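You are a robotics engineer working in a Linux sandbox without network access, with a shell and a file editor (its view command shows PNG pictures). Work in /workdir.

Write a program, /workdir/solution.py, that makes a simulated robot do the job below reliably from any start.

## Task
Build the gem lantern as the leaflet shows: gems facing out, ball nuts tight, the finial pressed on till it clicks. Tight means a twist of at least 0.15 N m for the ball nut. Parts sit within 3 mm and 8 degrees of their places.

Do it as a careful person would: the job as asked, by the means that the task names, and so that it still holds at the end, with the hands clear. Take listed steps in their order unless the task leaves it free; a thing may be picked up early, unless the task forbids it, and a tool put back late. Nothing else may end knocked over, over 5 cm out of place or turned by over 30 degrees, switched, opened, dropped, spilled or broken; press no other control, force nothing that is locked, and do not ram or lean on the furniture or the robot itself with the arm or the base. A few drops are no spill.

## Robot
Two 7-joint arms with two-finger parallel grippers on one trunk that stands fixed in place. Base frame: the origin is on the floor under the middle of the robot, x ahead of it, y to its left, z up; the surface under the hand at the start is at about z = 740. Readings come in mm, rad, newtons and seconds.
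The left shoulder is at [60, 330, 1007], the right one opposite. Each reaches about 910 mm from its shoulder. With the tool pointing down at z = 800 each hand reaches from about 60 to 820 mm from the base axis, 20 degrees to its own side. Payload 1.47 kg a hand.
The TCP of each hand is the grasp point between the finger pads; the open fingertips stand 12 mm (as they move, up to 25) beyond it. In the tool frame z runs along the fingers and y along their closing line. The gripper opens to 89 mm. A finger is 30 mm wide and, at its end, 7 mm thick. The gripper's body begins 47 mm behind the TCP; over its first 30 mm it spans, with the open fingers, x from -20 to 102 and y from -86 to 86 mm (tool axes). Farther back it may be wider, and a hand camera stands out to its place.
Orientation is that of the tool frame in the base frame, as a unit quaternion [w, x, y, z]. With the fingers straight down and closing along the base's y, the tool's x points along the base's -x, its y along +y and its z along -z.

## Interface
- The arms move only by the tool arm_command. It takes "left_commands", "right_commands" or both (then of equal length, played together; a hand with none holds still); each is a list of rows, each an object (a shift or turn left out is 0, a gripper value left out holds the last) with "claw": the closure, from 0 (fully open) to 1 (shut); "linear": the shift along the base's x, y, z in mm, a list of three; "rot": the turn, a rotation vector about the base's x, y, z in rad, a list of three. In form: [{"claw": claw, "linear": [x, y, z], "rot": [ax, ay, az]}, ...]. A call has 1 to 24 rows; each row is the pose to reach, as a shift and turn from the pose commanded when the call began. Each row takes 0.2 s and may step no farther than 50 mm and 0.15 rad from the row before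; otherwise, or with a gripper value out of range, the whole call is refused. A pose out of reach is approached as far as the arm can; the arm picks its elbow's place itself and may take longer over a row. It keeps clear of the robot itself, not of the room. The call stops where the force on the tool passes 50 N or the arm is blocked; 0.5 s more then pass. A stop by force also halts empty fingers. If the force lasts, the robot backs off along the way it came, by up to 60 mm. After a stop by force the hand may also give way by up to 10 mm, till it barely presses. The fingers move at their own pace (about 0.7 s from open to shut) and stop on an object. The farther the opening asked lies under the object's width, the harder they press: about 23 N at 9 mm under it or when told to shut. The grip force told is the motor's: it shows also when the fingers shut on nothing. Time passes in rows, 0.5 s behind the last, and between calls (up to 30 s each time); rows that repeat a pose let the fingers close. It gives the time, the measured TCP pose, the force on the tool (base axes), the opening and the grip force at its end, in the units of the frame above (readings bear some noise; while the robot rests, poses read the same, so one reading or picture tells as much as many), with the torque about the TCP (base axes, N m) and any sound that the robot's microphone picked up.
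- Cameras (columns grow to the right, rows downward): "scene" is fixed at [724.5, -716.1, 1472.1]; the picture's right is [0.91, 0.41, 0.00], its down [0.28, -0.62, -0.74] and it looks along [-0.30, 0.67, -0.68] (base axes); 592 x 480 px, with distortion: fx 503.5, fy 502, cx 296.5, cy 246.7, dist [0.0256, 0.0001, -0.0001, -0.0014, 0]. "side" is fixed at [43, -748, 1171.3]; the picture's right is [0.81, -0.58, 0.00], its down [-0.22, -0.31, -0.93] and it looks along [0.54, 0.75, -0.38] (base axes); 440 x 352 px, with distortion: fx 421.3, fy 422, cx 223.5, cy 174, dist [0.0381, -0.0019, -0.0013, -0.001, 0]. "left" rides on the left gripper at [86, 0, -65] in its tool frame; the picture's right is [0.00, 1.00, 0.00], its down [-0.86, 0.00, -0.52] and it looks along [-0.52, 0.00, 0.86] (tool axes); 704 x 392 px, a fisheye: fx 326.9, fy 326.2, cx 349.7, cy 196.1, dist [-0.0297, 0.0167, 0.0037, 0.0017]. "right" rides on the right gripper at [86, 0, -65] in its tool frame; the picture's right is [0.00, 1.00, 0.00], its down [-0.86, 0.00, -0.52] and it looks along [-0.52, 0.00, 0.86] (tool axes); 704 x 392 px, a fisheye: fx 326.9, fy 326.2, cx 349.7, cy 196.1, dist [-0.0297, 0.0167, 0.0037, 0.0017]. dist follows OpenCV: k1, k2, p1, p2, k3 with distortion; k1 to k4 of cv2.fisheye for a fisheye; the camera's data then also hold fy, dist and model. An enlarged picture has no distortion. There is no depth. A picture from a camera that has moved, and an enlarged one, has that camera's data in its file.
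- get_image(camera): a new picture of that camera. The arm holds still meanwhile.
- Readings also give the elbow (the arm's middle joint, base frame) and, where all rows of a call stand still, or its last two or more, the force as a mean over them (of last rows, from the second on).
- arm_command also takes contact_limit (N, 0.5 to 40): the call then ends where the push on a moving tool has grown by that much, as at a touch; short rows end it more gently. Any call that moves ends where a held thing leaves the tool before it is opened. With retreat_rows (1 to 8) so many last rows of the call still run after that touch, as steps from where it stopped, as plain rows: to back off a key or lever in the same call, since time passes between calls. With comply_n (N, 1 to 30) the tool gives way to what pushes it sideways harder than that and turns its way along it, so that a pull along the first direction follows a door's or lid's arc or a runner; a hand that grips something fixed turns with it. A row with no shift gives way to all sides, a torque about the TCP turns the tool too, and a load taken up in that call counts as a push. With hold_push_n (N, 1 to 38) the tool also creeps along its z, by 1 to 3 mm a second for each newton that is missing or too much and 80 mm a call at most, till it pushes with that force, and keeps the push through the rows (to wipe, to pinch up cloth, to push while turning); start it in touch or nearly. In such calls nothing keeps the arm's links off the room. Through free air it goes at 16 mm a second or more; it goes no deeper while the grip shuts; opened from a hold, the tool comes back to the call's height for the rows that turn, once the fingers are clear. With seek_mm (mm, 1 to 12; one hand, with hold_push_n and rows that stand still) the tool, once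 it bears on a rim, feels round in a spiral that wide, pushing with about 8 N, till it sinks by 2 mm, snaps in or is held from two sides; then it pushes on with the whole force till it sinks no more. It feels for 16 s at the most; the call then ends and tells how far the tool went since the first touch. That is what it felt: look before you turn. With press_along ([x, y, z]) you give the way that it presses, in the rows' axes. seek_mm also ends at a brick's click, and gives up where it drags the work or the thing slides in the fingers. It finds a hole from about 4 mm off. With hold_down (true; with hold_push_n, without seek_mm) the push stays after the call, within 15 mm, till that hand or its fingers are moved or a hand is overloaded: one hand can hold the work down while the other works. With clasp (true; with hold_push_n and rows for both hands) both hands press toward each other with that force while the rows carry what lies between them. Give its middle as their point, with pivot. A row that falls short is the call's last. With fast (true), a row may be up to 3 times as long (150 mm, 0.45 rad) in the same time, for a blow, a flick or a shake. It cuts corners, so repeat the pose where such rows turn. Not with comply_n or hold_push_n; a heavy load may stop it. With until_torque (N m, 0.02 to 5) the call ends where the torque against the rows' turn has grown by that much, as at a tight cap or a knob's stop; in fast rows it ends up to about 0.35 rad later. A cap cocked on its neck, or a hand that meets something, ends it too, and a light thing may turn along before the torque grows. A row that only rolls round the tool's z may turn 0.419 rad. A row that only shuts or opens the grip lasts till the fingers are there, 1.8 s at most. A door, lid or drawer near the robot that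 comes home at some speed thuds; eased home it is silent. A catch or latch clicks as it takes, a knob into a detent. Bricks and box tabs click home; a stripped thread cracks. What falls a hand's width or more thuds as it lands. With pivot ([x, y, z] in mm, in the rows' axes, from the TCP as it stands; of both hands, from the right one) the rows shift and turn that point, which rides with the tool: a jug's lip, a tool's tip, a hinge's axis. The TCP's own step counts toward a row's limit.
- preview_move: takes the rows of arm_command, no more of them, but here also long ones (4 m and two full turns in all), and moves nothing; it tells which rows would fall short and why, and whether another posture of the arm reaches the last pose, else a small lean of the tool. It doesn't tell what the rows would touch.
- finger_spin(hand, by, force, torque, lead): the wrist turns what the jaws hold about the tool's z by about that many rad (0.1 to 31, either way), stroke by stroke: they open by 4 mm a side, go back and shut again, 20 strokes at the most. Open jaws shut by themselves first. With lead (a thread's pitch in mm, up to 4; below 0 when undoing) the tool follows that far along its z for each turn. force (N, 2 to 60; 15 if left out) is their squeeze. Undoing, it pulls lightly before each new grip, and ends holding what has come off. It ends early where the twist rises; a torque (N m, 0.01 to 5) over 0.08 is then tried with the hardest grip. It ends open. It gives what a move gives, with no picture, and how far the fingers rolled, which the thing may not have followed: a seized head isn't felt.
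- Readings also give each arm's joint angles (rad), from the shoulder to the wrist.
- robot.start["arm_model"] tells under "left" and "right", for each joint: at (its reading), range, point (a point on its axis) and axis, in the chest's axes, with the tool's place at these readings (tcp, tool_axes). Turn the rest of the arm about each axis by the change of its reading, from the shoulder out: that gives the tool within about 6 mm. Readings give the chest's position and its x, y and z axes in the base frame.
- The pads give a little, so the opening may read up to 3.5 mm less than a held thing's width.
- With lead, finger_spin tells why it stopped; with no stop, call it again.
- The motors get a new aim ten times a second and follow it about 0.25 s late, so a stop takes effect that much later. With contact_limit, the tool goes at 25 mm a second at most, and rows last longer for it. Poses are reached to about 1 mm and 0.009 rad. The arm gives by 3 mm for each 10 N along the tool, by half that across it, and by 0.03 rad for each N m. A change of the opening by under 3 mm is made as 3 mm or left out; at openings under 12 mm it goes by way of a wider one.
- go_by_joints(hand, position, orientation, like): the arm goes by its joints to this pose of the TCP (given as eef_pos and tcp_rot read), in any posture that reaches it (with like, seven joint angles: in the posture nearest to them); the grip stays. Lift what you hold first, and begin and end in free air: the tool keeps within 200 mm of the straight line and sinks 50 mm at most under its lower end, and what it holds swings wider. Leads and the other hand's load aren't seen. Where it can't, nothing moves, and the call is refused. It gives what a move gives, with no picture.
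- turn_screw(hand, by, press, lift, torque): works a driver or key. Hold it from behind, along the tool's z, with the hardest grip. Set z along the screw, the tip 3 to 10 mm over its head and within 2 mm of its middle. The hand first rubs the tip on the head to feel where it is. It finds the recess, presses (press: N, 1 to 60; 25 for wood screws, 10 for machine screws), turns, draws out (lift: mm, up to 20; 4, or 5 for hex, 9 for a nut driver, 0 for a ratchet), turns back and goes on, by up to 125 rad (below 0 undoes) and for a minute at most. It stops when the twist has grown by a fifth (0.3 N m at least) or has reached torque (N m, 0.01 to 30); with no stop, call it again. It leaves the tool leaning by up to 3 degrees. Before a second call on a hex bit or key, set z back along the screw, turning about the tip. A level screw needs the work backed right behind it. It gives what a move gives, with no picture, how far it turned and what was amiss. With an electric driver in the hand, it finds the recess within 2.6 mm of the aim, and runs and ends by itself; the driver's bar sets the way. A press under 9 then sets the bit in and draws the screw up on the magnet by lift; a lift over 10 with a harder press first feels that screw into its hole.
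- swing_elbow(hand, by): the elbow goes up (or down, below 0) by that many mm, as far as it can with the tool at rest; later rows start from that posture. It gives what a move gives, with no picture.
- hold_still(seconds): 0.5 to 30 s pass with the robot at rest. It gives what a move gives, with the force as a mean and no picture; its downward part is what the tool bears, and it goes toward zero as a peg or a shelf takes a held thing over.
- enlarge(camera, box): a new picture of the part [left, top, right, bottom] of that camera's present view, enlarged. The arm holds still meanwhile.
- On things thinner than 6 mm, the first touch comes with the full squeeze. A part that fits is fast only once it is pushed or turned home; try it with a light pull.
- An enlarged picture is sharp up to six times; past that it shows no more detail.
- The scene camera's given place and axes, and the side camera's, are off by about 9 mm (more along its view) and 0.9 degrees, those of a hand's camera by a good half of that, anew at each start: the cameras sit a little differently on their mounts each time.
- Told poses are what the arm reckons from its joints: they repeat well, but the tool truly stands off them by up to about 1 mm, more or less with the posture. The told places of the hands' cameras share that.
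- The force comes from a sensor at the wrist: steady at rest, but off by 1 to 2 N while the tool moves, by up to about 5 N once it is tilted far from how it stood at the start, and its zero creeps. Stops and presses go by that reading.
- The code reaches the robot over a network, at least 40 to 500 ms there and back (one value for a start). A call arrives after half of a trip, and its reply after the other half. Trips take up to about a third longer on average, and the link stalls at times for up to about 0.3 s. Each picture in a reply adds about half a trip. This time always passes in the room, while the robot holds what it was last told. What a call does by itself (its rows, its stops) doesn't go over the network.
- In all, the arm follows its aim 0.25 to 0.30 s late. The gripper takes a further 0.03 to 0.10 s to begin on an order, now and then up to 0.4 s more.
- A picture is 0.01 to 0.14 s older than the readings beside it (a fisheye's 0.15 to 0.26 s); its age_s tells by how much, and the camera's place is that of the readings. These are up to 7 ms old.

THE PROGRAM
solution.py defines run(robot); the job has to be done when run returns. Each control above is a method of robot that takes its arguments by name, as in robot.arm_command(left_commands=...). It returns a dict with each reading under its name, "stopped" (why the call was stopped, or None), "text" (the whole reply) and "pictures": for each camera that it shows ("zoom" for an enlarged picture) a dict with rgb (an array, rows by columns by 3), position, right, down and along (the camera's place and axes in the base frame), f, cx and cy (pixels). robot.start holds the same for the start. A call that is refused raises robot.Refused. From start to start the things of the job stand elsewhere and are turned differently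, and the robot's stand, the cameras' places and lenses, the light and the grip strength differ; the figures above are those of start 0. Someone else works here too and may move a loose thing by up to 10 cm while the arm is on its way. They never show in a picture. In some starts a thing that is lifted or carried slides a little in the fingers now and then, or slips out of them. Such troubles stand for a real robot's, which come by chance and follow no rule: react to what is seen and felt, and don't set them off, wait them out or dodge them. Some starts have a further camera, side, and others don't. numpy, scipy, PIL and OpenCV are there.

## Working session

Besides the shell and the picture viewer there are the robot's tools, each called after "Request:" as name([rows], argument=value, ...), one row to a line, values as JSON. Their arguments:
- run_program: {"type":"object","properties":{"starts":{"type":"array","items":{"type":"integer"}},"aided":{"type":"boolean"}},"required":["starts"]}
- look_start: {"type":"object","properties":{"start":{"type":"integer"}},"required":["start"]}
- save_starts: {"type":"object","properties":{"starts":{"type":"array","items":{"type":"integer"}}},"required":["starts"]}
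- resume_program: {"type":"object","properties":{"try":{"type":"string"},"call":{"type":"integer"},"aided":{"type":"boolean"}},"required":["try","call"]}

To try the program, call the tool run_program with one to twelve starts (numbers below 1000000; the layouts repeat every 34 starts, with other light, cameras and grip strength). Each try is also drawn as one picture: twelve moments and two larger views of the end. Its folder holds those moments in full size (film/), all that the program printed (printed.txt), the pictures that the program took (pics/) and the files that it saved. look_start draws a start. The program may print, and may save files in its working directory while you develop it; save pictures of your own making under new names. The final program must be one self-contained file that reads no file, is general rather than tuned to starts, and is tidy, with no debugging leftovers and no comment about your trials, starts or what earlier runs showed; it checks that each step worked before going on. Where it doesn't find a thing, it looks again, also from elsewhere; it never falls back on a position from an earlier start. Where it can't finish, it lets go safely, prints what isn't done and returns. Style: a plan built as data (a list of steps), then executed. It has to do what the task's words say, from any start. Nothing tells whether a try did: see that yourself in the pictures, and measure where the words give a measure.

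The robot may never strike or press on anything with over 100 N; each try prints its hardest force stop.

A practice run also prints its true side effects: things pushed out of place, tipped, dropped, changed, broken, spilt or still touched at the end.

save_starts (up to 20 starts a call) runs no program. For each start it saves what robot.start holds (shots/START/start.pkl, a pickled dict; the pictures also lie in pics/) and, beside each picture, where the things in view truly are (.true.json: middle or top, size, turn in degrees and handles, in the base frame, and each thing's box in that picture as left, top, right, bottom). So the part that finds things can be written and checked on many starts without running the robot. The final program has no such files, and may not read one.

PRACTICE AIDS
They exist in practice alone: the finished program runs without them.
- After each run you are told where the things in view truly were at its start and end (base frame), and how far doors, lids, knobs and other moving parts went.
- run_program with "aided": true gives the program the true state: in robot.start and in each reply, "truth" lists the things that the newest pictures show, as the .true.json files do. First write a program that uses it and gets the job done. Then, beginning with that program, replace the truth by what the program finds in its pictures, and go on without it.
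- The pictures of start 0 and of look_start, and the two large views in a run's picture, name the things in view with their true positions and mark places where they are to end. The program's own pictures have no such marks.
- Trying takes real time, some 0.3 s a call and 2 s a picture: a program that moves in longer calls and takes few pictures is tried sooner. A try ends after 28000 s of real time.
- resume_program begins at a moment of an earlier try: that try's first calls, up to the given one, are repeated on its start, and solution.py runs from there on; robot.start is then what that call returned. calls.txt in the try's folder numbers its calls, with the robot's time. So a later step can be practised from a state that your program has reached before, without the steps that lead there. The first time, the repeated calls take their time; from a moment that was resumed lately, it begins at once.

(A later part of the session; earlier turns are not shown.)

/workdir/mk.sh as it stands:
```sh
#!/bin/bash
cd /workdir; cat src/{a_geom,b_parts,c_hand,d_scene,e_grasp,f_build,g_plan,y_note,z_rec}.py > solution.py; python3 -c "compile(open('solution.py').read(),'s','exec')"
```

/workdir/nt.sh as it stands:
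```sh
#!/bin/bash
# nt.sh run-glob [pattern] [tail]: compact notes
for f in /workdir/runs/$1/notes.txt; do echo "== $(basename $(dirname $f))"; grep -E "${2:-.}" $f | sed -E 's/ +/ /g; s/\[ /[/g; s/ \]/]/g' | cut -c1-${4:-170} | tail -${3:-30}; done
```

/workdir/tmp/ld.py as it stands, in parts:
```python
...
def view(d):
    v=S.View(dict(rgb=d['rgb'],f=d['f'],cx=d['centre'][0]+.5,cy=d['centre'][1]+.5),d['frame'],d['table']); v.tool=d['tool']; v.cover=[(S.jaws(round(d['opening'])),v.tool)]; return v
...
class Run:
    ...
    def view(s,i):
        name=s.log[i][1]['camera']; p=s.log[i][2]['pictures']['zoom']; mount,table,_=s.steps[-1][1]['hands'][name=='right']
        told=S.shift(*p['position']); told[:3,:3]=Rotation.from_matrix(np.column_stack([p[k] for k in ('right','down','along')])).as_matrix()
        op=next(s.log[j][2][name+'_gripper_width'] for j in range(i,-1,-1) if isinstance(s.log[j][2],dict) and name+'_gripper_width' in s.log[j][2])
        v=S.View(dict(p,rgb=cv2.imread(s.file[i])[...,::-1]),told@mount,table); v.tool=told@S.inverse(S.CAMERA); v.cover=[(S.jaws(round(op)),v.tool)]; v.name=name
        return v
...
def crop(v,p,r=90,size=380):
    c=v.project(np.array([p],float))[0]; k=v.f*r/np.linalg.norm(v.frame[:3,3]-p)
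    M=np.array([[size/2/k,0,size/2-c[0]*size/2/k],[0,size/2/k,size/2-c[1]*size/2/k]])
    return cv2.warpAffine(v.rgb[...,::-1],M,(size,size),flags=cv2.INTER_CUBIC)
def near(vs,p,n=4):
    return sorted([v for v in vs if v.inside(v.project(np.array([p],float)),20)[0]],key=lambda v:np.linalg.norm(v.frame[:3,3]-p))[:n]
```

Request:
run_program(starts=[240,243,247,251,254,258,262,267], aided=true)

```text
start 240: the program ran to its end; ended at 2655 s after 1231 calls; force stops 0; side effects: none; picture: runs/032_start240/film.png
truly, at the start (base frame, mm): lantern base middle [677.0, 54.0, 804.0], turned 118.0 degrees; grooved post middle [543.0, 373.0, 802.0], turned -83.0 degrees; gem pane middle [561.0, 239.0, 793.0], turned -102.0 degrees; grooved post middle [595.0, 379.0, 802.0], turned -83.0 degrees; gem pane middle [608.0, 229.0, 793.0], turned -102.0 degrees; grooved post middle [646.0, 385.0, 802.0], turned -83.0 degrees; gem pane middle [702.0, 209.0, 793.0], turned -102.0 degrees; grooved post middle [698.0, 392.0, 802.0], turned -83.0 degrees; gem pane middle [655.0, 219.0, 793.0], turned -102.0 degrees; votive holder middle [590.0, -254.0, 756.0], turned 146.0 degrees; votive candle middle [660.0, -142.0, 779.0], turned 73.0 degrees; lantern top middle [438.0, -61.0, 749.0], turned -7.0 degrees; lantern dome middle [666.0, -213.0, 762.0], turned -5.0 degrees; ball nut middle [444.0, -164.0, 752.0], turned 8.0 degrees; ball nut middle [521.0, -271.0, 752.0], turned -18.0 degrees; ball nut middle [550.0, 44.0, 752.0], turned 35.0 degrees
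truly, at the end (base frame, mm): lantern base middle [624.0, 72.0, 804.0], turned 118.0 degrees; grooved post middle [642.0, 131.0, 804.0], turned -62.0 degrees; gem pane middle [603.0, 111.0, 805.0], turned -152.0 degrees; grooved post middle [565.0, 90.0, 804.0], turned -63.0 degrees; gem pane middle [585.0, 50.0, 805.0], turned -62.0 degrees; grooved post middle [606.0, 12.0, 804.0], turned -63.0 degrees; gem pane middle [646.0, 31.0, 805.0], turned 28.0 degrees; grooved post middle [684.0, 53.0, 804.0], turned -61.0 degrees; gem pane middle [665.0, 93.0, 805.0], turned 118.0 degrees; votive holder middle [624.0, 71.0, 774.0], turned -77.0 degrees; votive candle middle [624.0, 71.0, 801.0], turned 43.0 degrees; lantern top middle [624.0, 72.0, 863.0], turned 28.0 degrees; lantern dome middle [625.0, 72.0, 887.0], turned 23.0 degrees; ball nut middle [642.0, 131.0, 871.0], turned 23.0 degrees; ball nut middle [606.0, 12.0, 871.0], turned -34.0 degrees; ball nut middle [683.0, 54.0, 871.0], turned 58.0 degrees
The lantern is built.

start 243: the program ran to its end; ended at 842 s after 506 calls; force stops 0; side effects: none; picture: runs/032_start243/film.png
truly, at the start (base frame, mm): lantern base middle [422.0, 86.0, 804.0], turned -179.0 degrees; grooved post middle [507.0, 442.0, 802.0], turned -109.0 degrees; gem pane middle [427.0, 267.0, 793.0], turned -88.0 degrees; grooved post middle [556.0, 425.0, 802.0], turned -109.0 degrees; gem pane middle [475.0, 268.0, 793.0], turned -88.0 degrees; grooved post middle [605.0, 407.0, 802.0], turned -109.0 degrees; gem pane middle [571.0, 271.0, 793.0], turned -88.0 degrees; grooved post middle [654.0, 390.0, 802.0], turned -109.0 degrees; gem pane middle [523.0, 270.0, 793.0], turned -88.0 degrees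; votive holder middle [621.0, 10.0, 756.0], turned -164.0 degrees; votive candle middle [583.0, -217.0, 779.0], turned 83.0 degrees; lantern top middle [434.0, -53.0, 749.0], turned 178.0 degrees; lantern dome middle [378.0, -349.0, 762.0], turned 43.0 degrees; ball nut middle [456.0, -245.0, 752.0], turned -122.0 degrees; ball nut middle [587.0, -86.0, 752.0], turned -152.0 degrees; ball nut middle [392.0, -188.0, 752.0], turned -160.0 degrees
truly, at the end (base frame, mm): lantern base middle [422.0, 86.0, 804.0], turned -179.0 degrees; grooved post middle [379.0, 41.0, 804.0], turned -179.0 degrees; gem pane middle [426.0, 267.0, 793.0], turned -89.0 degrees; grooved post middle [377.0, 129.0, 804.0], turned -91.0 degrees; gem pane middle [376.0, 85.0, 805.0], turned -88.0 degrees; grooved post middle [465.0, 131.0, 804.0], turned -88.0 degrees; gem pane middle [420.0, 131.0, 805.0], turned -179.0 degrees; grooved post middle [466.0, 43.0, 804.0], turned -179.0 degrees; gem pane middle [490.0, 268.0, 763.0], turned -88.0 degrees; votive holder middle [421.0, 87.0, 774.0], turned -163.0 degrees; votive candle middle [422.0, 87.0, 801.0], turned 115.0 degrees; lantern top middle [434.0, -53.0, 749.0], turned 178.0 degrees; lantern dome middle [378.0, -349.0, 762.0], turned 43.0 degrees; ball nut middle [456.0, -245.0, 752.0], turned -122.0 degrees; ball nut middle [587.0, -86.0, 752.0], turned -152.0 degrees; ball nut middle [392.0, -188.0, 752.0], turned -160.0 degrees
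Could not fit a pane: no pane can be taken to its place.
Not done: fit a pane; fit a pane; fit a top; fit a nut; tighten a nut; fit a nut; tighten a nut; fit a nut; tighten a nut; fit a nut; tighten a nut; fit a dome; fit a finial; press home a finial

start 247: the program ran to its end; ended at 1984 s after 912 calls; force stops 0; side effects: none; picture: runs/032_start247/film.png
truly, at the start (base frame, mm): lantern base middle [484.0, 97.0, 804.0], turned 151.0 degrees; grooved post middle [542.0, 456.0, 802.0], turned -111.0 degrees; gem pane middle [538.0, 283.0, 793.0], turned -91.0 degrees; grooved post middle [590.0, 437.0, 802.0], turned -111.0 degrees; gem pane middle [586.0, 282.0, 793.0], turned -91.0 degrees; grooved post middle [638.0, 418.0, 802.0], turned -111.0 degrees; gem pane middle [682.0, 279.0, 793.0], turned -91.0 degrees; grooved post middle [686.0, 399.0, 802.0], turned -111.0 degrees; gem pane middle [634.0, 280.0, 793.0], turned -91.0 degrees; votive holder middle [633.0, 49.0, 756.0], turned -129.0 degrees; votive candle middle [641.0, -38.0, 779.0], turned 43.0 degrees; lantern top middle [492.0, -156.0, 749.0], turned -102.0 degrees; lantern dome middle [473.0, -279.0, 762.0], turned 21.0 degrees; ball nut middle [390.0, -135.0, 752.0], turned 149.0 degrees; ball nut middle [754.0, -45.0, 752.0], turned 22.0 degrees; ball nut middle [753.0, 29.0, 752.0], turned -49.0 degrees
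truly, at the end (base frame, mm): lantern base middle [483.0, 95.0, 804.0], turned 150.0 degrees; grooved post middle [423.0, 79.0, 804.0], turned -121.0 degrees; gem pane middle [523.0, 71.0, 805.0], turned -120.0 degrees; grooved post middle [467.0, 155.0, 804.0], turned -30.0 degrees; gem pane middle [461.0, 56.0, 805.0], turned -30.0 degrees; grooved post middle [499.0, 35.0, 804.0], turned -31.0 degrees; gem pane middle [444.0, 118.0, 805.0], turned -120.0 degrees; grooved post middle [544.0, 111.0, 804.0], turned -120.0 degrees; gem pane middle [506.0, 134.0, 805.0], turned 150.0 degrees; votive holder middle [484.0, 95.0, 774.0], turned -114.0 degrees; votive candle middle [484.0, 95.0, 801.0], turned 42.0 degrees; lantern top middle [483.0, 95.0, 863.0], turned -120.0 degrees; lantern dome middle [473.0, -279.0, 762.0], turned 21.0 degrees; ball nut middle [467.0, 155.0, 871.0], turned 154.0 degrees; ball nut middle [521.0, 9.0, 753.0], turned -45.0 degrees; ball nut middle [499.0, 35.0, 871.0], turned -57.0 degrees
Could not fit a nut: the nut lies out of reach.
Not done: fit a nut; tighten a nut; fit a dome; fit a finial; press home a finial

start 251: the program ran to its end; ended at 408 s after 226 calls; force stops 0; side effects: none; picture: runs/032_start251/film.png
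truly, at the start (base frame, mm): lantern base middle [493.0, 51.0, 804.0], turned -46.0 degrees; grooved post middle [409.0, 347.0, 802.0], turned -73.0 degrees; gem pane middle [406.0, 242.0, 793.0], turned -106.0 degrees; grooved post middle [459.0, 363.0, 802.0], turned -73.0 degrees; gem pane middle [452.0, 228.0, 793.0], turned -106.0 degrees; grooved post middle [508.0, 378.0, 802.0], turned -73.0 degrees; gem pane middle [544.0, 201.0, 793.0], turned -106.0 degrees; grooved post middle [558.0, 393.0, 802.0], turned -73.0 degrees; gem pane middle [498.0, 215.0, 793.0], turned -106.0 degrees; votive holder middle [581.0, -82.0, 756.0], turned 18.0 degrees; votive candle middle [538.0, -242.0, 779.0], turned -92.0 degrees; lantern top middle [398.0, -196.0, 749.0], turned -32.0 degrees; lantern dome middle [661.0, -359.0, 762.0], turned 99.0 degrees; ball nut middle [480.0, -338.0, 752.0], turned 81.0 degrees; ball nut middle [516.0, -77.0, 752.0], turned 16.0 degrees; ball nut middle [461.0, -408.0, 752.0], turned 19.0 degrees
truly, at the end (base frame, mm): lantern base middle [493.0, 51.0, 804.0], turned -46.0 degrees; grooved post middle [409.0, 347.0, 802.0], turned -73.0 degrees; gem pane middle [406.0, 242.0, 793.0], turned -106.0 degrees; grooved post middle [459.0, 363.0, 802.0], turned -73.0 degrees; gem pane middle [452.0, 228.0, 793.0], turned -106.0 degrees; grooved post middle [508.0, 378.0, 802.0], turned -73.0 degrees; gem pane middle [544.0, 201.0, 793.0], turned -106.0 degrees; grooved post middle [558.0, 393.0, 802.0], turned -73.0 degrees; gem pane middle [498.0, 215.0, 793.0], turned -106.0 degrees; votive holder middle [571.0, -92.0, 756.0], turned 12.0 degrees; votive candle middle [538.0, -242.0, 779.0], turned -92.0 degrees; lantern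 top middle [398.0, -196.0, 749.0], turned -32.0 degrees; lantern dome middle [661.0, -359.0, 762.0], turned 99.0 degrees; ball nut middle [480.0, -338.0, 752.0], turned 81.0 degrees; ball nut middle [516.0, -77.0, 752.0], turned 16.0 degrees; ball nut middle [461.0, -408.0, 752.0], turned 19.0 degrees
Could not fit a holder: the right arm stopped short: out of reach.
Not done: fit a holder; fit a candle; fit a post; fit a post; fit a post; fit a post; fit a pane; fit a pane; fit a pane; fit a pane; fit a top; fit a nut; tighten a nut; fit a nut; tighten a nut; fit a nut; tighten a nut; fit a nut; tighten a nut; fit a dome; fit a finial; press home a finial

start 254: the program ran to its end; ended at 2214 s after 1119 calls; force stops 0; side effects: none; picture: runs/032_start254/film.png
truly, at the start (base frame, mm): lantern base middle [506.0, 114.0, 804.0], turned 68.0 degrees; grooved post middle [470.0, 514.0, 802.0], turned -128.0 degrees; gem pane middle [468.0, 308.0, 793.0], turned -88.0 degrees; grooved post middle [511.0, 482.0, 802.0], turned -128.0 degrees; gem pane middle [516.0, 310.0, 793.0], turned -88.0 degrees; grooved post middle [551.0, 450.0, 802.0], turned -128.0 degrees; gem pane middle [612.0, 313.0, 793.0], turned -88.0 degrees; grooved post middle [592.0, 418.0, 802.0], turned -128.0 degrees; gem pane middle [564.0, 311.0, 793.0], turned -88.0 degrees; votive holder middle [620.0, -195.0, 756.0], turned -111.0 degrees; votive candle middle [707.0, -204.0, 779.0], turned 113.0 degrees; lantern top middle [463.0, -92.0, 749.0], turned 31.0 degrees; lantern dome middle [438.0, -241.0, 762.0], turned 119.0 degrees; ball nut middle [380.0, 57.0, 752.0], turned -169.0 degrees; ball nut middle [579.0, -24.0, 752.0], turned -169.0 degrees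; ball nut middle [647.0, 146.0, 752.0], turned 33.0 degrees
truly, at the end (base frame, mm): lantern base middle [506.0, 114.0, 804.0], turned 68.0 degrees; grooved post middle [563.0, 138.0, 804.0], turned -113.0 degrees; gem pane middle [466.0, 309.0, 793.0], turned -89.0 degrees; grooved post middle [530.0, 56.0, 804.0], turned -22.0 degrees; gem pane middle [705.0, 215.0, 743.0], turned -87.0 degrees; grooved post middle [449.0, 90.0, 804.0], turned -19.0 degrees; gem pane middle [464.0, 132.0, 805.0], turned -113.0 degrees; grooved post middle [482.0, 172.0, 804.0], turned -22.0 degrees; gem pane middle [488.0, 72.0, 805.0], turned -22.0 degrees; votive holder middle [506.0, 114.0, 774.0], turned -92.0 degrees; votive candle middle [505.0, 114.0, 801.0], turned -57.0 degrees; lantern top middle [463.0, -92.0, 749.0], turned 31.0 degrees; lantern dome middle [438.0, -241.0, 762.0], turned 119.0 degrees; ball nut middle [380.0, 57.0, 752.0], turned -169.0 degrees; ball nut middle [579.0, -24.0, 752.0], turned -169.0 degrees; ball nut middle [647.0, 146.0, 752.0], turned 33.0 degrees
Could not fit a pane: the left arm stopped short: stopped in row 1 (left hand): the arm was blocked (forearm on something outside); the commanded pose is now the measured one.
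Not done: fit a pane; fit a pane; fit a top; fit a nut; tighten a nut; fit a nut; tighten a nut; fit a nut; tighten a nut; fit a nut; tighten a nut; fit a dome; fit a finial; press home a finial

start 258: the program ran to its end; ended at 1600 s after 768 calls; force stops 0; side effects: none; picture: runs/032_start258/film.png
truly, at the start (base frame, mm): lantern base middle [666.0, 94.0, 804.0], turned 111.0 degrees; grooved post middle [541.0, 386.0, 802.0], turned -81.0 degrees; gem pane middle [405.0, 194.0, 793.0], turned -61.0 degrees; grooved post middle [592.0, 394.0, 802.0], turned -81.0 degrees; gem pane middle [447.0, 217.0, 793.0], turned -61.0 degrees; grooved post middle [644.0, 402.0, 802.0], turned -81.0 degrees; gem pane middle [531.0, 262.0, 793.0], turned -61.0 degrees; grooved post middle [695.0, 410.0, 802.0], turned -81.0 degrees; gem pane middle [489.0, 240.0, 793.0], turned -61.0 degrees; votive holder middle [482.0, -183.0, 756.0], turned 109.0 degrees; votive candle middle [614.0, -53.0, 779.0], turned 77.0 degrees; lantern top middle [458.0, -14.0, 749.0], turned 40.0 degrees; lantern dome middle [714.0, -146.0, 762.0], turned 94.0 degrees; ball nut middle [640.0, -277.0, 752.0], turned -112.0 degrees; ball nut middle [398.0, -285.0, 752.0], turned 8.0 degrees; ball nut middle [625.0, -150.0, 752.0], turned 164.0 degrees
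truly, at the end (base frame, mm): lantern base middle [625.0, 129.0, 804.0], turned 111.0 degrees; grooved post middle [650.0, 186.0, 804.0], turned -68.0 degrees; gem pane middle [642.0, 86.0, 805.0], turned 21.0 degrees; grooved post middle [568.0, 154.0, 804.0], turned -69.0 degrees; gem pane middle [583.0, 112.0, 805.0], turned -69.0 degrees; grooved post middle [600.0, 72.0, 804.0], turned -69.0 degrees; gem pane middle [609.0, 171.0, 805.0], turned -159.0 degrees; grooved post middle [682.0, 104.0, 804.0], turned -69.0 degrees; gem pane middle [667.0, 145.0, 805.0], turned -69.0 degrees; votive holder middle [625.0, 128.0, 774.0], turned 145.0 degrees; votive candle middle [625.0, 129.0, 801.0], turned 98.0 degrees; lantern top middle [614.0, 113.0, 873.0], turned 99.0 degrees; lantern dome middle [714.0, -146.0, 762.0], turned 94.0 degrees; ball nut middle [640.0, -277.0, 752.0], turned -112.0 degrees; ball nut middle [398.0, -285.0, 752.0], turned 8.0 degrees; ball nut middle [625.0, -150.0, 752.0], turned 164.0 degrees
Could not fit a top: no top can be taken to its place.
Not done: fit a top; fit a nut; tighten a nut; fit a nut; tighten a nut; fit a nut; tighten a nut; fit a nut; tighten a nut; fit a dome; fit a finial; press home a finial

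start 262: the program ran to its end; ended at 954 s after 504 calls; force stops 0; side effects: none; picture: runs/032_start262/film.png
truly, at the start (base frame, mm): lantern base middle [639.0, 18.0, 804.0], turned 13.0 degrees; grooved post middle [562.0, 334.0, 802.0], turned -104.0 degrees; gem pane middle [486.0, 181.0, 793.0], turned -88.0 degrees; grooved post middle [612.0, 321.0, 802.0], turned -104.0 degrees; gem pane middle [534.0, 183.0, 793.0], turned -88.0 degrees; grooved post middle [662.0, 308.0, 802.0], turned -104.0 degrees; gem pane middle [630.0, 186.0, 793.0], turned -88.0 degrees; grooved post middle [712.0, 295.0, 802.0], turned -104.0 degrees; gem pane middle [582.0, 184.0, 793.0], turned -88.0 degrees; votive holder middle [698.0, -160.0, 756.0], turned -149.0 degrees; votive candle middle [460.0, -28.0, 779.0], turned -150.0 degrees; lantern top middle [505.0, -251.0, 749.0], turned 76.0 degrees; lantern dome middle [574.0, -404.0, 762.0], turned -18.0 degrees; ball nut middle [617.0, -300.0, 752.0], turned -143.0 degrees; ball nut middle [486.0, -406.0, 752.0], turned -171.0 degrees; ball nut middle [545.0, -135.0, 752.0], turned -34.0 degrees
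truly, at the end (base frame, mm): lantern base middle [584.0, 49.0, 804.0], turned 13.0 degrees; grooved post middle [531.0, 82.0, 804.0], turned -78.0 degrees; gem pane middle [483.0, 201.0, 793.0], turned -88.0 degrees; grooved post middle [617.0, 102.0, 804.0], turned -77.0 degrees; gem pane middle [474.0, 123.0, 760.0], turned 102.0 degrees; grooved post middle [551.0, -4.0, 804.0], turned -77.0 degrees; gem pane middle [575.0, 93.0, 805.0], turned -167.0 degrees; grooved post middle [636.0, 15.0, 804.0], turned -78.0 degrees; gem pane middle [540.0, 38.0, 805.0], turned -78.0 degrees; votive holder middle [584.0, 49.0, 774.0], turned -143.0 degrees; votive candle middle [585.0, 49.0, 801.0], turned -122.0 degrees; lantern top middle [505.0, -251.0, 749.0], turned 76.0 degrees; lantern dome middle [574.0, -404.0, 762.0], turned -18.0 degrees; ball nut middle [617.0, -300.0, 752.0], turned -143.0 degrees; ball nut middle [486.0, -406.0, 752.0], turned -171.0 degrees; ball nut middle [545.0, -135.0, 752.0], turned -34.0 degrees
Could not fit a pane: the pane lies out of reach.
Not done: fit a pane; fit a pane; fit a top; fit a nut; tighten a nut; fit a nut; tighten a nut; fit a nut; tighten a nut; fit a nut; tighten a nut; fit a dome; fit a finial; press home a finial

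start 267: the program ran to its end; ended at 501 s after 259 calls; force stops 0; side effects: none; picture: runs/032_start267/film.png
truly, at the start (base frame, mm): lantern base middle [715.0, 142.0, 804.0], turned -35.0 degrees; grooved post middle [508.0, 458.0, 802.0], turned -81.0 degrees; gem pane middle [568.0, 323.0, 793.0], turned -102.0 degrees; grooved post middle [560.0, 466.0, 802.0], turned -81.0 degrees; gem pane middle [615.0, 313.0, 793.0], turned -102.0 degrees; grooved post middle [611.0, 474.0, 802.0], turned -81.0 degrees; gem pane middle [710.0, 294.0, 793.0], turned -102.0 degrees; grooved post middle [662.0, 482.0, 802.0], turned -81.0 degrees; gem pane middle [663.0, 304.0, 793.0], turned -102.0 degrees; votive holder middle [826.0, -180.0, 756.0], turned 133.0 degrees; votive candle middle [766.0, 6.0, 779.0], turned -109.0 degrees; lantern top middle [585.0, -92.0, 749.0], turned 3.0 degrees; lantern dome middle [533.0, 72.0, 762.0], turned -139.0 degrees; ball nut middle [571.0, -248.0, 752.0], turned 113.0 degrees; ball nut middle [505.0, -208.0, 752.0], turned -167.0 degrees; ball nut middle [443.0, -176.0, 752.0], turned -150.0 degrees
truly, at the end (base frame, mm): lantern base middle [645.0, 157.0, 804.0], turned -35.0 degrees; grooved post middle [508.0, 458.0, 802.0], turned -81.0 degrees; gem pane middle [568.0, 323.0, 793.0], turned -102.0 degrees; grooved post middle [560.0, 466.0, 802.0], turned -81.0 degrees; gem pane middle [615.0, 313.0, 793.0], turned -102.0 degrees; grooved post middle [611.0, 474.0, 802.0], turned -81.0 degrees; gem pane middle [710.0, 294.0, 793.0], turned -102.0 degrees; grooved post middle [662.0, 482.0, 802.0], turned -81.0 degrees; gem pane middle [663.0, 304.0, 793.0], turned -102.0 degrees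; votive holder middle [635.0, -88.0, 761.0], turned 148.0 degrees; votive candle middle [766.0, 6.0, 779.0], turned -109.0 degrees; lantern top middle [585.0, -92.0, 749.0], turned 3.0 degrees; lantern dome middle [533.0, 72.0, 762.0], turned -139.0 degrees; ball nut middle [571.0, -248.0, 752.0], turned 113.0 degrees; ball nut middle [505.0, -208.0, 752.0], turned -167.0 degrees; ball nut middle [443.0, -176.0, 752.0], turned -150.0 degrees
Could not fit a holder: no holder can be taken to its place.
Not done: fit a holder; fit a candle; fit a post; fit a post; fit a post; fit a post; fit a pane; fit a pane; fit a pane; fit a pane; fit a top; fit a nut; tighten a nut; fit a nut; tighten a nut; fit a nut; tighten a nut; fit a nut; tighten a nut; fit a dome; fit a finial; press home a finial
```

```bash
cd /workdir; ./nt.sh '032_*' 'DROP|TROUBLE|drag|CRASH' 22 150
```

```text
== 032_start240
DROP nut 8 [455.9 78.6 817.4]
TROUBLE 169.8 the nut slipped out of the fingers
DROP holder 13 [622.9 70.4 918.4]
TROUBLE 264.4 the holder slipped out of the fingers
drag holder [715.54 31.72 762.] [-0. -55. 0.] 7.14 right 14 45.0
DROP candle 6 [649.5 -74.9 947.3]
TROUBLE 614.0 the candle slipped out of the fingers
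DROP post 15 [564.6 89.5 979.1]
TROUBLE 829.9 the post slipped out of the fingers
== 032_start243
DROP pane 9 [516.2 252.6 969.5]
TROUBLE 569.2 the pane slipped out of the fingers
TROUBLE 627.9 no pane can be taken to its place
TROUBLE 699.8 no pane can be taken to its place
TROUBLE 778.3 no pane can be taken to its place
TROUBLE 842.3 no pane can be taken to its place
== 032_start247
DROP pane 6 [480. 183.3 969.2]
TROUBLE 473.9 the pane slipped out of the fingers
DROP top 5 [489.7 -90. 920.1]
TROUBLE 930.0 the top slipped out of the fingers
DROP nut 15 [499.1 37.6 924.1]
TROUBLE 1599.1 the nut slipped out of the fingers
drag nut [520.85 9.19 752.5] [-0. -55. 0.] inf left 15 0.0
TROUBLE 1918.4 the nut lies out of reach
drag nut [520.85 9.19 752.5] [-0. -55. 0.] inf left 15 0.0
TROUBLE 1926.2 the nut lies out of reach
drag nut [520.57 8.47 752.5] [-0. -55. 0.] inf left 15 0.0
TROUBLE 1984.2 the nut lies out of reach
drag nut [520.57 8.47 752.5] [-0. -55. 0.] inf left 15 0.0
TROUBLE 1984.2 the nut lies out of reach
drag nut [520.57 8.47 752.5] [-0. -55. 0.] inf left 15 0.0
TROUBLE 1984.2 the nut lies out of reach
== 032_start251
DROP holder 3 [574.5 -73.4 919.9]
TROUBLE 143.4 the holder slipped out of the fingers
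TROUBLE 257.4 the right arm stopped short: out of reach
TROUBLE 304.1 the right arm stopped short: out of reach
TROUBLE 352.0 the right arm stopped short: out of reach
TROUBLE 402.8 the right arm stopped short: out of reach
== 032_start254
DROP candle 10 [595.4 -27.5 950.9]
TROUBLE 197.9 the candle slipped out of the fingers
TROUBLE 778.0 the pane slipped out of the fingers
DROP pane 11 [514.1 141.9 969.4]
TROUBLE 898.0 the pane slipped out of the fingers
drag pane [522.29 219.18 743.] [53.13 -14.24 0.] 4.85 left 0 35.0
TROUBLE 1146.3 the fingers met something on their way to the pane
TROUBLE 1400.0 no pane can be taken to its place
drag pane [526.16 230.82 743.] [47.63 -27.5 0.] 3.71 left 0 0.0
drag pane [528.23 228.39 743.] [53.13 -14.24 0.] 2.73 left 0 0.0
drag pane [529.5 228.28 743.] [53.13 -14.24 0.] 2.73 left 0 0.0
drag pane [532.15 226.01 743.] [53.13 -14.24 0.] 2.74 left 0 0.0
drag pane [569.94 215.82 743.] [53.13 -14.24 0.] 0.71 left 2 0.0
drag pane [618.05 202.34 743.] [53.13 14.24 0.] 0.73 left 3 0.0
drag pane [661.87 213.54 743.] [55. 0. 0.] 0.18 left 6 0.0
TROUBLE 2196.8 the left arm stopped short: stopped in row 1 (left hand): the arm was blocked (forearm on something outside); the commanded pose is now
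TROUBLE 2198.3 the left arm stopped short: stopped in row 1 (left hand): the arm was blocked (forearm on something outside); the commanded pose is now
TROUBLE 2199.6 the left arm stopped short: stopped in row 1 (left hand): the arm was blocked (forearm on something outside); the commanded pose is now
TROUBLE 2201.0 the left arm stopped short: stopped in row 1 (left hand): the arm was blocked (forearm on something outside); the commanded pose is now
== 032_start258
DROP pane 15 [543.9 208.8 968.9]
TROUBLE 728.5 the pane slipped out of the fingers
drag pane [497.17 144.33 743.] [14.24 -53.13 0.] 2.9 left 5 0.0
DROP top 17 [627. 128.6 921.3]
TROUBLE 1299.8 the top slipped out of the fingers
TROUBLE 1372.8 no top can be taken to its place
TROUBLE 1444.1 no top can be taken to its place
TROUBLE 1532.4 no top can be taken to its place
TROUBLE 1600.3 no top can be taken to its place
== 032_start262
DROP holder 4 [679.9 -127.8 919.2]
TROUBLE 185.5 the holder slipped out of the fingers
DROP pane 8 [539.3 38.8 969.4]
TROUBLE 726.6 the pane slipped out of the fingers
drag pane [475.37 118.35 765.98] [-27.5 -47.63 0.] inf left 0 0.0
TROUBLE 882.9 the pane lies out of reach
drag pane [475.37 118.35 765.98] [-27.5 -47.63 0.] inf left 0 0.0
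TROUBLE 897.6 the pane lies out of reach
drag pane [472.58 123.17 754.38] [-27.5 -47.63 0.] inf left 0 0.0
TROUBLE 953.4 the pane lies out of reach
drag pane [472.58 123.17 754.38] [-27.5 -47.63 0.] inf left 0 0.0
TROUBLE 953.4 the pane lies out of reach
drag pane [472.58 123.17 754.38] [-27.5 -47.63 0.] inf left 0 0.0
TROUBLE 953.4 the pane lies out of reach
== 032_start267
DROP holder 9 [536.7 -39.6 820.1]
TROUBLE 196.7 the holder slipped out of the fingers
TROUBLE 266.1 no holder can be taken to its place
TROUBLE 334.9 no holder can be taken to its place
TROUBLE 425.3 no holder can be taken to its place
TROUBLE 500.9 no holder can be taken to its place
```

```bash
cd /workdir; cat slips.py; python slips.py '0[23][0-9]_*' 2>&1 | cut -c1-200 | tail -50
```

```text
import sys,pickle,glob,numpy as np
for d in sorted(glob.glob('runs/'+sys.argv[1])):
    try: log=pickle.load(open(d+'/rec.pkl','rb'))
    except Exception: continue
    for i,(n,k,r) in enumerate(log):
        if isinstance(r,dict) and r.get('stopped') and 'left the tool' in r['stopped']:
            h='left' if 'left_commands' in k else 'right'
            p=next(log[j][2] for j in range(i-1,-1,-1) if isinstance(log[j][2],dict) and h+'_eef_pos' in log[j][2])
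            rows=k[h+'_commands']
            print(d[5:],i,h,'from',np.round(p[h+'_eef_pos']),'to',np.round(r[h+'_eef_pos']),'dt',round(r['t']-p['t'],1),'w',p[h+'_gripper_width'],r[h+'_gripper_width'],len(rows),r['stopped'][:40],r['text'].partition('heard:')[2][:40].replace('\n',' '))
020_start109 429 left from [464.  92. 771.] to [413. 106. 923.] dt 2.5 w 22.8 12.4 11 stopped in row 8 (left hand): the held t  thud stopped in row 8 (left hand): the 
026_start136 420 left from [445. 286. 824.] to [445. 287. 968.] dt 2.1 w 5.7 0.0 22 stopped in row 6 (left hand): the held t 
026_start137 436 left from [ 505. -128.  770.] to [ 505. -128.  922.] dt 2.7 w 22.3 12.2 20 stopped in row 6 (left hand): the held t  thud stopped in row 6 (left hand): the 
027_start136 18 left from [484. 166. 762.] to [482. 166. 774.] dt 0.8 w 66.9 68.0 1 stopped in row 1 (left hand): the held t 
030_start187 647 left from [727.  29. 770.] to [720.  30. 924.] dt 3.2 w 22.3 13.0 17 stopped in row 8 (left hand): the held t  thud stopped in row 8 (left hand): the 
030_start189 579 right from [ 575. -210.  768.] to [552. 110. 921.] dt 4.1 w 22.8 12.0 17 stopped in row 17 (right hand): the held  thud stopped in row 17 (right hand): th
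030_start194 388 left from [482. 180. 823.] to [482. 181. 968.] dt 4.2 w 5.7 0.0 22 stopped in row 6 (left hand): the held t 
030_start197 67 left from [437. 146. 771.] to [440. 143. 919.] dt 6.5 w 43.2 33.6 15 stopped in row 6 (left hand): the held t  thud stopped in row 6 (left hand): the 
030_start198 375 left from [685. 296. 824.] to [683. 293. 970.] dt 6.6 w 5.6 0.0 22 stopped in row 7 (left hand): the held t  thud stopped in row 7 (left hand): the 
030_start198 972 right from [ 571. -280.  769.] to [421. 111. 920.] dt 4.6 w 22.9 12.7 22 stopped in row 19 (right hand): the held  thud, thud stopped in row 19 (right han
030_start198 1028 right from [ 641. -253.  768.] to [ 641. -254.  921.] dt 2.9 w 22.9 12.7 22 stopped in row 6 (right hand): the held  
031_start200 698 right from [820. -63. 772.] to [819. -62. 924.] dt 2.0 w 22.4 12.8 15 stopped in row 6 (right hand): the held  
031_start225 280 left from [677. 338. 823.] to [677. 338. 969.] dt 2.2 w 5.5 0.0 22 stopped in row 5 (left hand): the held t 
032_start254 402 left from [514. 309. 822.] to [514. 308. 969.] dt 2.2 w 5.6 0.0 20 stopped in row 6 (left hand): the held t 
```

```bash
cd /workdir; ./nt.sh '032_start251' '.' 30 200; ./nt.sh '032_start267' '.' 14 220;  ./nt.sh '032_start243' '.' 12 220; ./nt.sh '032_start258' '.' 10 220
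```

```text
== 032_start251
leaflet [((0.87), (0.51), [662.0, 54.0], 0), ((0.57), (0.46), [659.0, 36.0], 0)]
post rack [((0.8), (0.99), [485.0, 371.0], 0)]
pane rack [((0.72), (0.66), [479.0, 220.0], 0), ((0.15), (0.56), [625.0, 641.0], 0), ((0.36), (0.55), [517.0, 209.0], 0)]
top [((0.91), (0.78), [397.0, -197.0], 0)]
base [((0.78), (0.95), [495.0, 51.0], 0)]
dome [((0.96), (0.99), [659.0, -361.0], 0)]
holder [((0.73), (0.94), [580.0, -83.0], 0)]
candle [((0.94), (0.94), [537.0, -243.0], 0)]
finial [((0.65), (0.96), [376.0, -319.0], 90), ((0.66), (0.95), [377.0, -317.0], 90)]
nut [((0.98), (0.98), [461.0, -410.0], 0)]
nut [((0.98), (0.96), [480.0, -338.0], 0)]
nut [((0.98), (0.92), [576.0, -162.0], 0), ((0.88), (0.91), [517.0, -76.0], 0)]
nut [((0.88), (0.91), [517.0, -76.0], 0)]
STEP 1 56 fetch_base 46
STEP 2 56 make_room 46
STEP 3 56 fit_part 48
plan holder 1.24 ('right', 44, 0) None
see holder right [581.61 -82.58 740.] [1.71 0.53 0.] 0.0 0.99 d001
see holder right [581.33 -82.72 739.36] [-0.28 -0.14 -0.64] 0.0 0.98 d002
 grip 42.8 [-0.1 -0.3 0.2] 22.7 0.32
DROP holder 3 [574.5 -73.4 919.9]
TROUBLE 143.4 the holder slipped out of the fingers
holder [((0.36), 0.6, [575.0, -90.0], 0), ((0.91), (0.93), [572.0, -92.0], 180), ((0.89), (0.93), [572.0, -91.0], 0)]
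plan holder 36.77 ('right', 44, 55) (array([488., -118.]), 90)
TROUBLE 257.4 the right arm stopped short: out of reach
TROUBLE 304.1 the right arm stopped short: out of reach
TROUBLE 352.0 the right arm stopped short: out of reach
 again [25.8 6. 0.5] 26.94
TROUBLE 402.8 the right arm stopped short: out of reach
STEP 4 224 withdraw 83
== 032_start267
finial [((0.66), 0.6, [711.0, -49.0], 90), ((0.67), (0.93), [711.0, -49.0], 90), ((0.73), (0.89), [711.0, -48.0], 90)]
nut [((0.97), 0.6, [443.0, -175.0], 0), ((0.94), (0.93), [505.0, -208.0], 0), ((0.95), (0.92), [572.0, -247.0], 0), ((0.66), (0.92), [505.0, -208.0], 180), ((0.67), (0.91), [572.0, -248.0], 180)]
nut [((0.94), (0.93), [505.0, -208.0], 0), ((0.66), (0.92), [505.0, -208.0], 180)]
nut [((0.97), (0.85), [443.0, -175.0], 0), ((0.69), (0.84), [442.0, -175.0], 180)]
nut [((0.91), 0.6, [536.0, 152.0], 0), ((0.92), (0.82), [536.0, 152.0], 0), ((0.64), (0.81), [537.0, 152.0], 180)]
plan holder inf None None
TROUBLE 334.9 no holder can be taken to its place
holder [((0.21), (0.33), [367.0, 458.0], 90), ((0.21), (0.33), [367.0, -21.0], 90), ((0.3), (0.32), [368.0, 393.0], 90), ((0.16), (0.32), [373.0, 95.0], 90), ((0.36), (0.32), [452.0, -390.0], 90), ((0.44), (0.32), [636.0
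plan holder inf None None
TROUBLE 425.3 no holder can be taken to its place
holder [((0.33), (0.33), [366.0, 373.0], 90), ((0.31), (0.33), [366.0, 373.0], 90), ((0.49), (0.33), [709.0, -381.0], 90), ((0.31), (0.33), [795.0, -380.0], 90), ((0.38), (0.32), [832.0, -380.0], 90), ((0.55), (0.32), [5
plan holder inf None None
TROUBLE 500.9 no holder can be taken to its place
STEP 4 259 withdraw 124
== 032_start243
nut [((0.97), 0.6, [588.0, -87.0], 0), ((0.97), (0.93), [393.0, -190.0], 0), ((0.72), (0.92), [393.0, -191.0], 180), ((0.94), (0.92), [588.0, -87.0], 0), ((0.72), (0.92), [589.0, -87.0], 180)]
nut [((0.94), (0.92), [588.0, -87.0], 0), ((0.72), (0.92), [589.0, -87.0], 180)]
pane [((0.1), 0.6, [536.0, 264.0], 10), ((0.19), (0.38), [906.0, 48.0], 90), ((0.18), (0.38), [901.0, 50.0], 90), ((0.16), (0.37), [889.0, -97.0], 90), ((0.25), (0.37), [892.0, -100.0], 90), ((0.33), (0.32), [260.0, 186.
plan pane inf None None
TROUBLE 699.8 no pane can be taken to its place
pane [((0.09), 0.6, [534.0, 275.0], 6), ((0.18), (0.4), [895.0, -146.0], 90), ((0.28), (0.4), [895.0, -147.0], 90), ((0.1), (0.4), [885.0, -96.0], 90), ((0.38), (0.4), [883.0, -98.0], 90), ((0.03), (0.35), [907.0, 131.0]
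plan pane inf None None
TROUBLE 778.3 no pane can be taken to its place
pane [((0.25), 0.6, [522.0, 269.0], 6), ((0.2), (0.41), [890.0, -97.0], 90), ((0.23), (0.41), [889.0, -98.0], 90), ((0.18), (0.4), [898.0, -53.0], 90), ((0.2), (0.4), [894.0, -53.0], 90), ((0.17), (0.38), [892.0, -145.0]
plan pane inf None None
TROUBLE 842.3 no pane can be taken to its place
STEP 12 506 withdraw 213
== 032_start258
nut [((0.92), 0.6, [624.0, -150.0], 0), ((0.94), (0.92), [624.0, -150.0], 0), ((0.68), (0.92), [624.0, -149.0], 180)]
plan top inf None None
TROUBLE 1444.1 no top can be taken to its place
top []
plan top inf None None
TROUBLE 1532.4 no top can be taken to its place
top [((0.37), (0.31), [1011.0, -102.0], 0)]
plan top inf None None
TROUBLE 1600.3 no top can be taken to its place
STEP 14 768 withdraw 226
```

```bash
cd /workdir; cat calls.py; cat jj.py; cat tmp/rp.py; cat tmp/ld.py; cat tmp/ed.py; cat res.py
```

```text
import pickle,sys,glob,numpy as np
from scipy.spatial.transform import Rotation as R
L=pickle.load(open(glob.glob(f'/workdir/runs/{sys.argv[1]}')[0]+'/rec.pkl','rb')); a=int(sys.argv[2]); b=int(sys.argv[3]) if len(sys.argv)>3 else len(L)
for i in range(len(L))[a:b]:
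    n,k,r=L[i]
    if isinstance(r,str): print(i,n,'REFUSED',r); continue
    if n=='enlarge': print(i,'look',k['camera']); continue
    if n=='hold_still': continue
    h=k.get('hand') or ('left' if 'left_commands' in k else 'right'); rows=k.get(h+'_commands',[{}])
    M=R.from_quat(np.roll(r[h+'_tcp_rot'],-1)).as_matrix()
    print(i,r['t'],h[0],n[:6] if n!='arm_command' else len(rows),{q:v for q,v in k.items() if 'commands' not in q and q!='hand'} or '',np.round(rows[-1].get('linear',[rows[-1].get('claw',0)]),1).tolist(),r[h+'_eef_pos'],'yaw %d tilt %d'%(np.degrees(np.arctan2(-M[0,1],M[1,1])),np.degrees(np.arccos(min(1,-M[2,2])))),'F',r[h+'_ft_force'],'w',r[h+'_gripper_width'],(r['stopped'] or '')[:110])
import pickle,sys,glob,numpy as np
L=pickle.load(open(glob.glob(f'/workdir/runs/{sys.argv[1]}')[0]+'/rec.pkl','rb')); h=sys.argv[2]; last=None
a=int(sys.argv[3]) if len(sys.argv)>3 else 0; b=int(sys.argv[4]) if len(sys.argv)>4 else 10**6
for i,(n,k,r) in enumerate(L):
    if isinstance(r,str) or h+'_joint angles' not in r or not a<=i<=b: continue
    j=np.array(r[h+'_joint angles'])
    if last is None or np.abs(j-last).max()>0.6: print(i,n[:5],np.round(r[h+'_eef_pos']).astype(int).tolist(),np.round(j,2).tolist(),np.round(r[h+'_elbow']).astype(int).tolist()); last=j
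# rp.py run step [regex]: plays the present solution against the recorded replies of that step
from ld import *
import re
class End(BaseException): pass
def replay(run,k,as_step=None):
    R=Run(run); c,st=R.step(k); start=R.log[0][2]; cur=dict(start)
    for n,kw,r in R.log[1:c+1]:
        if isinstance(r,dict): cur.update({a:b for a,b in r.items() if a!='pictures'})
    class Rob:
        class Refused(Exception): pass
        i=c
        def __getattr__(s,name):
            def f(**kw):
                s.i+=1
                while name=='enlarge' and s.i<len(R.log) and R.log[s.i][0]!='enlarge': s.i+=1
                if s.i>=len(R.log): raise End
                n,_,r=R.log[s.i]
                if n!=name:
                    s.i-=1; r=next(x[2] for x in R.log[s.i::-1] if x[0]!='enlarge' and isinstance(x[2],dict)); return dict(r,stopped=None,pictures={})
                r=dict(r)
                if n=='enlarge': r['pictures']={'zoom':dict(r['pictures']['zoom'],rgb=cv2.imread(R.file[s.i])[...,::-1])}
                return r
            return f
    Rob.start={**cur,'pictures':{c:dict(p,rgb=np.zeros(p['rgb'],np.uint8)) for c,p in start['pictures'].items()}}
    b=S.Builder(Rob()); S._restore(b,st); S.NOTE.clear()
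    _,a,args=S.PLAN[as_step or k]
    try: a(b,*args)
    except (End,S.Trouble) as e: S.note('END',repr(e))
    return b
if __name__=='__main__':
    replay(sys.argv[1],int(sys.argv[2]))
    print('\n'.join(l[:200] for l in S.NOTE if re.search(sys.argv[3] if len(sys.argv)>3 else '.',l)))
import sys,pickle,glob,numpy as np
sys.path.insert(0,'/workdir')
import solution as S, dbg
def scene(st):
    sc=S.Scene([np.array([60,330,1007.]),np.array([60,-330,1007.])])
    for t,(n,f,on,lost,hue) in zip(sc.things,st['things']):
        assert t.kind.name==n; t.frame=f.copy(); t.on=None if on is None else sc.things[on]; t.lost=lost; t.hue=hue
    sc.bare=np.unpackbits(st['bare'])[:sc.bare.size].reshape(sc.bare.shape)
    return sc
def view(d):
    v=S.View(dict(rgb=d['rgb'],f=d['f'],cx=d['centre'][0]+.5,cy=d['centre'][1]+.5),d['frame'],d['table']); v.tool=d['tool']; v.cover=[(S.jaws(round(d['opening'])),v.tool)]; return v
def cap(run): return pickle.load(open(glob.glob(f'/workdir/runs/{run}')[0]+'/cap.pkl','rb'))
from scipy.spatial.transform import Rotation
import cv2
class Run:
    def __init__(s,run):
        s.dir=glob.glob(f'/workdir/runs/{run}')[0]; s.log=pickle.load(open(s.dir+'/rec.pkl','rb')); s.steps=pickle.load(open(s.dir+'/steps.pkl','rb'))
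        files=sorted(glob.glob(s.dir+'/pics/*zoom.png'),key=lambda f:int(f.split('/')[-1].split('_')[0]))
        s.looks=[i for i,(n,k,r) in enumerate(s.log) if n=='enlarge' and not isinstance(r,str)]
        s.file=dict(zip(s.looks,files[-len(s.looks):]))
    def step(s,k): return [(c,st) for c,st,i in s.steps if i==k][0]
    def view(s,i):
        name=s.log[i][1]['camera']; p=s.log[i][2]['pictures']['zoom']; mount,table,_=s.steps[-1][1]['hands'][name=='right']
        told=S.shift(*p['position']); told[:3,:3]=Rotation.from_matrix(np.column_stack([p[k] for k in ('right','down','along')])).as_matrix()
        op=next(s.log[j][2][name+'_gripper_width'] for j in range(i,-1,-1) if isinstance(s.log[j][2],dict) and name+'_gripper_width' in s.log[j][2])
        v=S.View(dict(p,rgb=cv2.imread(s.file[i])[...,::-1]),told@mount,table); v.tool=told@S.inverse(S.CAMERA); v.cover=[(S.jaws(round(op)),v.tool)]; v.name=name
        return v
def drop(path):
    d=pickle.load(open(glob.glob('/workdir/runs/'+path)[0],'rb')); sc=scene(d['state']); vs=[]
    for png,f,c,frame,table,tool in d['views']:
        v=S.View(dict(rgb=cv2.imdecode(png,1),f=f,cx=c[0]+.5,cy=c[1]+.5),frame,table); v.tool=tool; v.cover=[(S.jaws(89),tool)]; vs.append(v)
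    return sc,vs,sc.things[d['extra']['thing']],d['extra']
def crop(v,p,r=90,size=380):
    c=v.project(np.array([p],float))[0]; k=v.f*r/np.linalg.norm(v.frame[:3,3]-p)
    M=np.array([[size/2/k,0,size/2-c[0]*size/2/k],[0,size/2/k,size/2-c[1]*size/2/k]])
    return cv2.warpAffine(v.rgb[...,::-1],M,(size,size),flags=cv2.INTER_CUBIC)
def near(vs,p,n=4):
    return sorted([v for v in vs if v.inside(v.project(np.array([p],float)),20)[0]],key=lambda v:np.linalg.norm(v.frame[:3,3]-p))[:n]

def sub(path,*pairs):
    path='/workdir/src/'+path; s=open(path).read()
    for a,b in pairs:
        assert s.count(a)==1,(path,a,s.count(a))
        s=s.replace(a,b)
    open(path,'w').write(s)
def fn(path,start,end,new):
    """replace from start marker up to (not including) end marker"""
    path='/workdir/src/'+path; s=open(path).read()
    assert s.count(start)==1,(start,s.count(start))
    i=s.index(start); j=s.index(end,i+len(start)) if end else len(s)
    open(path,'w').write(s[:i]+new+s[j:])
# res.py run step [last] [as_step]: appends the state before that step to solution.py; prints the call to resume at
import sys,pickle,glob,zlib,base64,os
d=glob.glob('/workdir/runs/'+sys.argv[1])[0]; k=int(sys.argv[2]); last=int(sys.argv[3]) if len(sys.argv)>3 else 99
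if os.path.exists(d+'/steps.pkl'): call,st=[(c,s) for c,s,i in pickle.load(open(d+'/steps.pkl','rb')) if i==k][0]
else: call,st=pickle.load(open(d+'/cap.pkl','rb'))['steps'][k]
start=pickle.load(open(d+'/rec.pkl','rb'))[0][2]
first=int(sys.argv[4]) if len(sys.argv)>4 else k
open('/workdir/solution.py','a').write('\n_RESUME=%r\n'%base64.b64encode(zlib.compress(pickle.dumps((first,last,start,st)))))
print(os.path.basename(d),'call',call+len(open(d+'/calls.txt').readlines())-len(pickle.load(open(d+'/rec.pkl','rb')))+1)
```

```bash
cd /workdir; ./mk.sh; python calls.py 032_start251 92 125 | cut -c1-190; python jj.py 032_start251 right 90 130
```

```text
92 179.7 l 18  [4.9, 480.0, 0.4] [329.6, 520.1, 1045.9] yaw 179 tilt 0 F [-0.2, -0.2, 0.1] w 88.8 
93 181.2 r 1  [0.0] [329.8, -520.6, 1045.4] yaw 179 tilt 0 F [0.6, 0.0, -0.3] w 88.8 
94 182.5 r swing_ {'by': 200} [0] [329.8, -520.6, 1045.2] yaw 179 tilt 0 F [0.8, 0.1, 0.0] w 88.8 
95 184.7 r 7  [5.2, 190.6, 0.8] [335.0, -329.7, 1046.1] yaw 179 tilt 15 F [0.7, -0.4, -0.3] w 88.8 
97 look right
98 188.3 r 6  [159.9, -19.9, -0.3] [495.1, -350.2, 1046.4] yaw -179 tilt 14 F [0.8, -0.2, 0.6] w 88.8 
100 look right
101 192.0 r 6  [159.9, 39.8, 0.3] [655.4, -309.7, 1047.0] yaw -179 tilt 14 F [0.1, 0.1, -0.1] w 88.8 
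103 look right
104 196.2 r 9  [-20.0, 260.0, -0.6] [634.9, -49.4, 1046.0] yaw 179 tilt 14 F [0.4, -0.5, 0.0] w 88.8 
106 look right
107 199.8 r 5  [-149.9, 9.9, 0.2] [484.7, -40.2, 1046.5] yaw -179 tilt 15 F [0.7, 0.0, 0.2] w 88.8 
109 look right
110 203.4 r 6  [-160.1, 0.1, -0.4] [324.9, -40.2, 1045.2] yaw -180 tilt 15 F [0.3, -0.3, -0.1] w 88.8 
112 look right
113 210.0 r 18  [5.1, -479.8, 0.8] [329.6, -519.7, 1046.7] yaw -179 tilt 0 F [0.3, 0.2, 0.0] w 88.8 
114 235.0 r 1  [0.0] [329.6, -519.5, 1046.7] yaw -179 tilt 0 F [0.4, 0.3, 0.0] w 88.8 
115 237.2 r swing_ {'by': 200} [0] [329.7, -519.2, 1046.3] yaw -179 tilt 0 F [0.2, 0.4, 0.0] w 88.8 
116 242.3 r 18  [253.4, 342.5, -200.4] [583.5, -177.5, 846.2] yaw -165 tilt 54 F [0.4, 0.0, -0.5] w 88.8 
118 look right
119 245.8 r swing_ {'by': 200} [0] [583.0, -177.5, 845.7] yaw -165 tilt 55 F [0.4, 0.4, -0.2] w 88.8 
120 251.6 r 22  [-253.0, -342.5, 200.3] [330.5, -519.5, 1046.6] yaw -179 tilt 0 F [0.0, 0.1, -0.1] w 88.8 
121 253.2 r swing_ {'by': 200} [0] [330.5, -519.5, 1046.6] yaw -179 tilt 0 F [0.1, 0.3, -0.1] w 88.8 
122 257.4 r 20  [230.6, 424.9, -225.7] [500.2, -206.8, 909.3] yaw -168 tilt 40 F [0.3, -0.2, -0.3] w 88.8 
123 262.2 r 18  [-170.2, -313.2, 136.7] [329.9, -520.7, 1045.8] yaw -179 tilt 0 F [0.1, 0.0, 0.0] w 88.8 
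124 263.2 l 1  [0.0] [329.8, 520.0, 1046.1] yaw 179 tilt 0 F [0.1, -0.1, 0.1] w 88.8 
90 hold_ [330, -521, 1045] [-0.03, -0.58, -0.45, 2.29, -0.25, 1.39, -0.36] [-62, -349, 1278]
101 arm_c [655, -310, 1047] [-0.05, 0.2, 0.1, 1.65, -0.04, 1.04, 0.06] [169, -330, 1284]
107 arm_c [485, -40, 1046] [0.37, -0.05, 0.29, 1.94, -0.17, 1.05, 0.73] [87, -304, 1302]
113 arm_c [330, -520, 1047] [0.25, -0.68, -0.63, 2.27, -0.38, 1.45, -0.22] [-78, -397, 1262]
115 swing [330, -519, 1046] [-0.43, -0.52, -0.14, 2.29, -0.08, 1.36, -0.54] [-34, -296, 1287]
116 arm_c [584, -178, 846] [2.54, -0.8, -2.05, 2.49, 0.52, -0.97, -0.88] [274, -419, 1194]
120 arm_c [330, -520, 1047] [1.38, -0.89, -1.16, 1.9, 2.35, -1.66, -2.83] [67, -549, 1208]
122 arm_c [500, -207, 909] [0.51, -0.08, -0.01, 2.45, 2.04, -0.18, -1.78] [86, -316, 1303]
123 arm_c [330, -521, 1046] [1.34, -0.83, -1.19, 1.89, 2.4, -1.61, -2.89] [61, -538, 1220]
```

```bash
cd /workdir; cat > tmp/cases.py <<'E'
from ld import *
# survey views that follow call i in a run
def survey_after(R,t):
    """the 12 survey looks after robot time t"""
    out=[]
    for i in R.looks:
        tt=next(R.log[j][2]['t'] for j in range(i,-1,-1) if isinstance(R.log[j][2],dict) and 't' in R.log[j][2])
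        if tt>t: out.append(i)
    return out[:12]
if __name__=='__main__':
    rows=[]
    for run,t,p in (('032_start243',569,(490,268,770)),('032_start262',726,(474,123,770)),('032_start254',898,(522,219,750)),('032_start258',1299,(614,113,870))):
        R=Run(run); vs=[R.view(i) for i in survey_after(R,t)]
        rows.append(np.hstack([crop(v,p,110,340) for v in near(vs,np.array(p,float),4)]))
    cv2.imwrite('/workdir/tmp/m.jpg',np.vstack(rows))
E
cd tmp; python cases.py
```

```text
Traceback (most recent call last):
  File "/workdir/tmp/cases.py", line 15, in <module>
    cv2.imwrite('/workdir/tmp/m.jpg',np.vstack(rows))
                                     ~~~~~~~~~^^^^^^
ValueError: all the input array dimensions except for the concatenation axis must match exactly, but along dimension 1, the array at index 0 has size 1360 and the array at index 3 has size 1020
```

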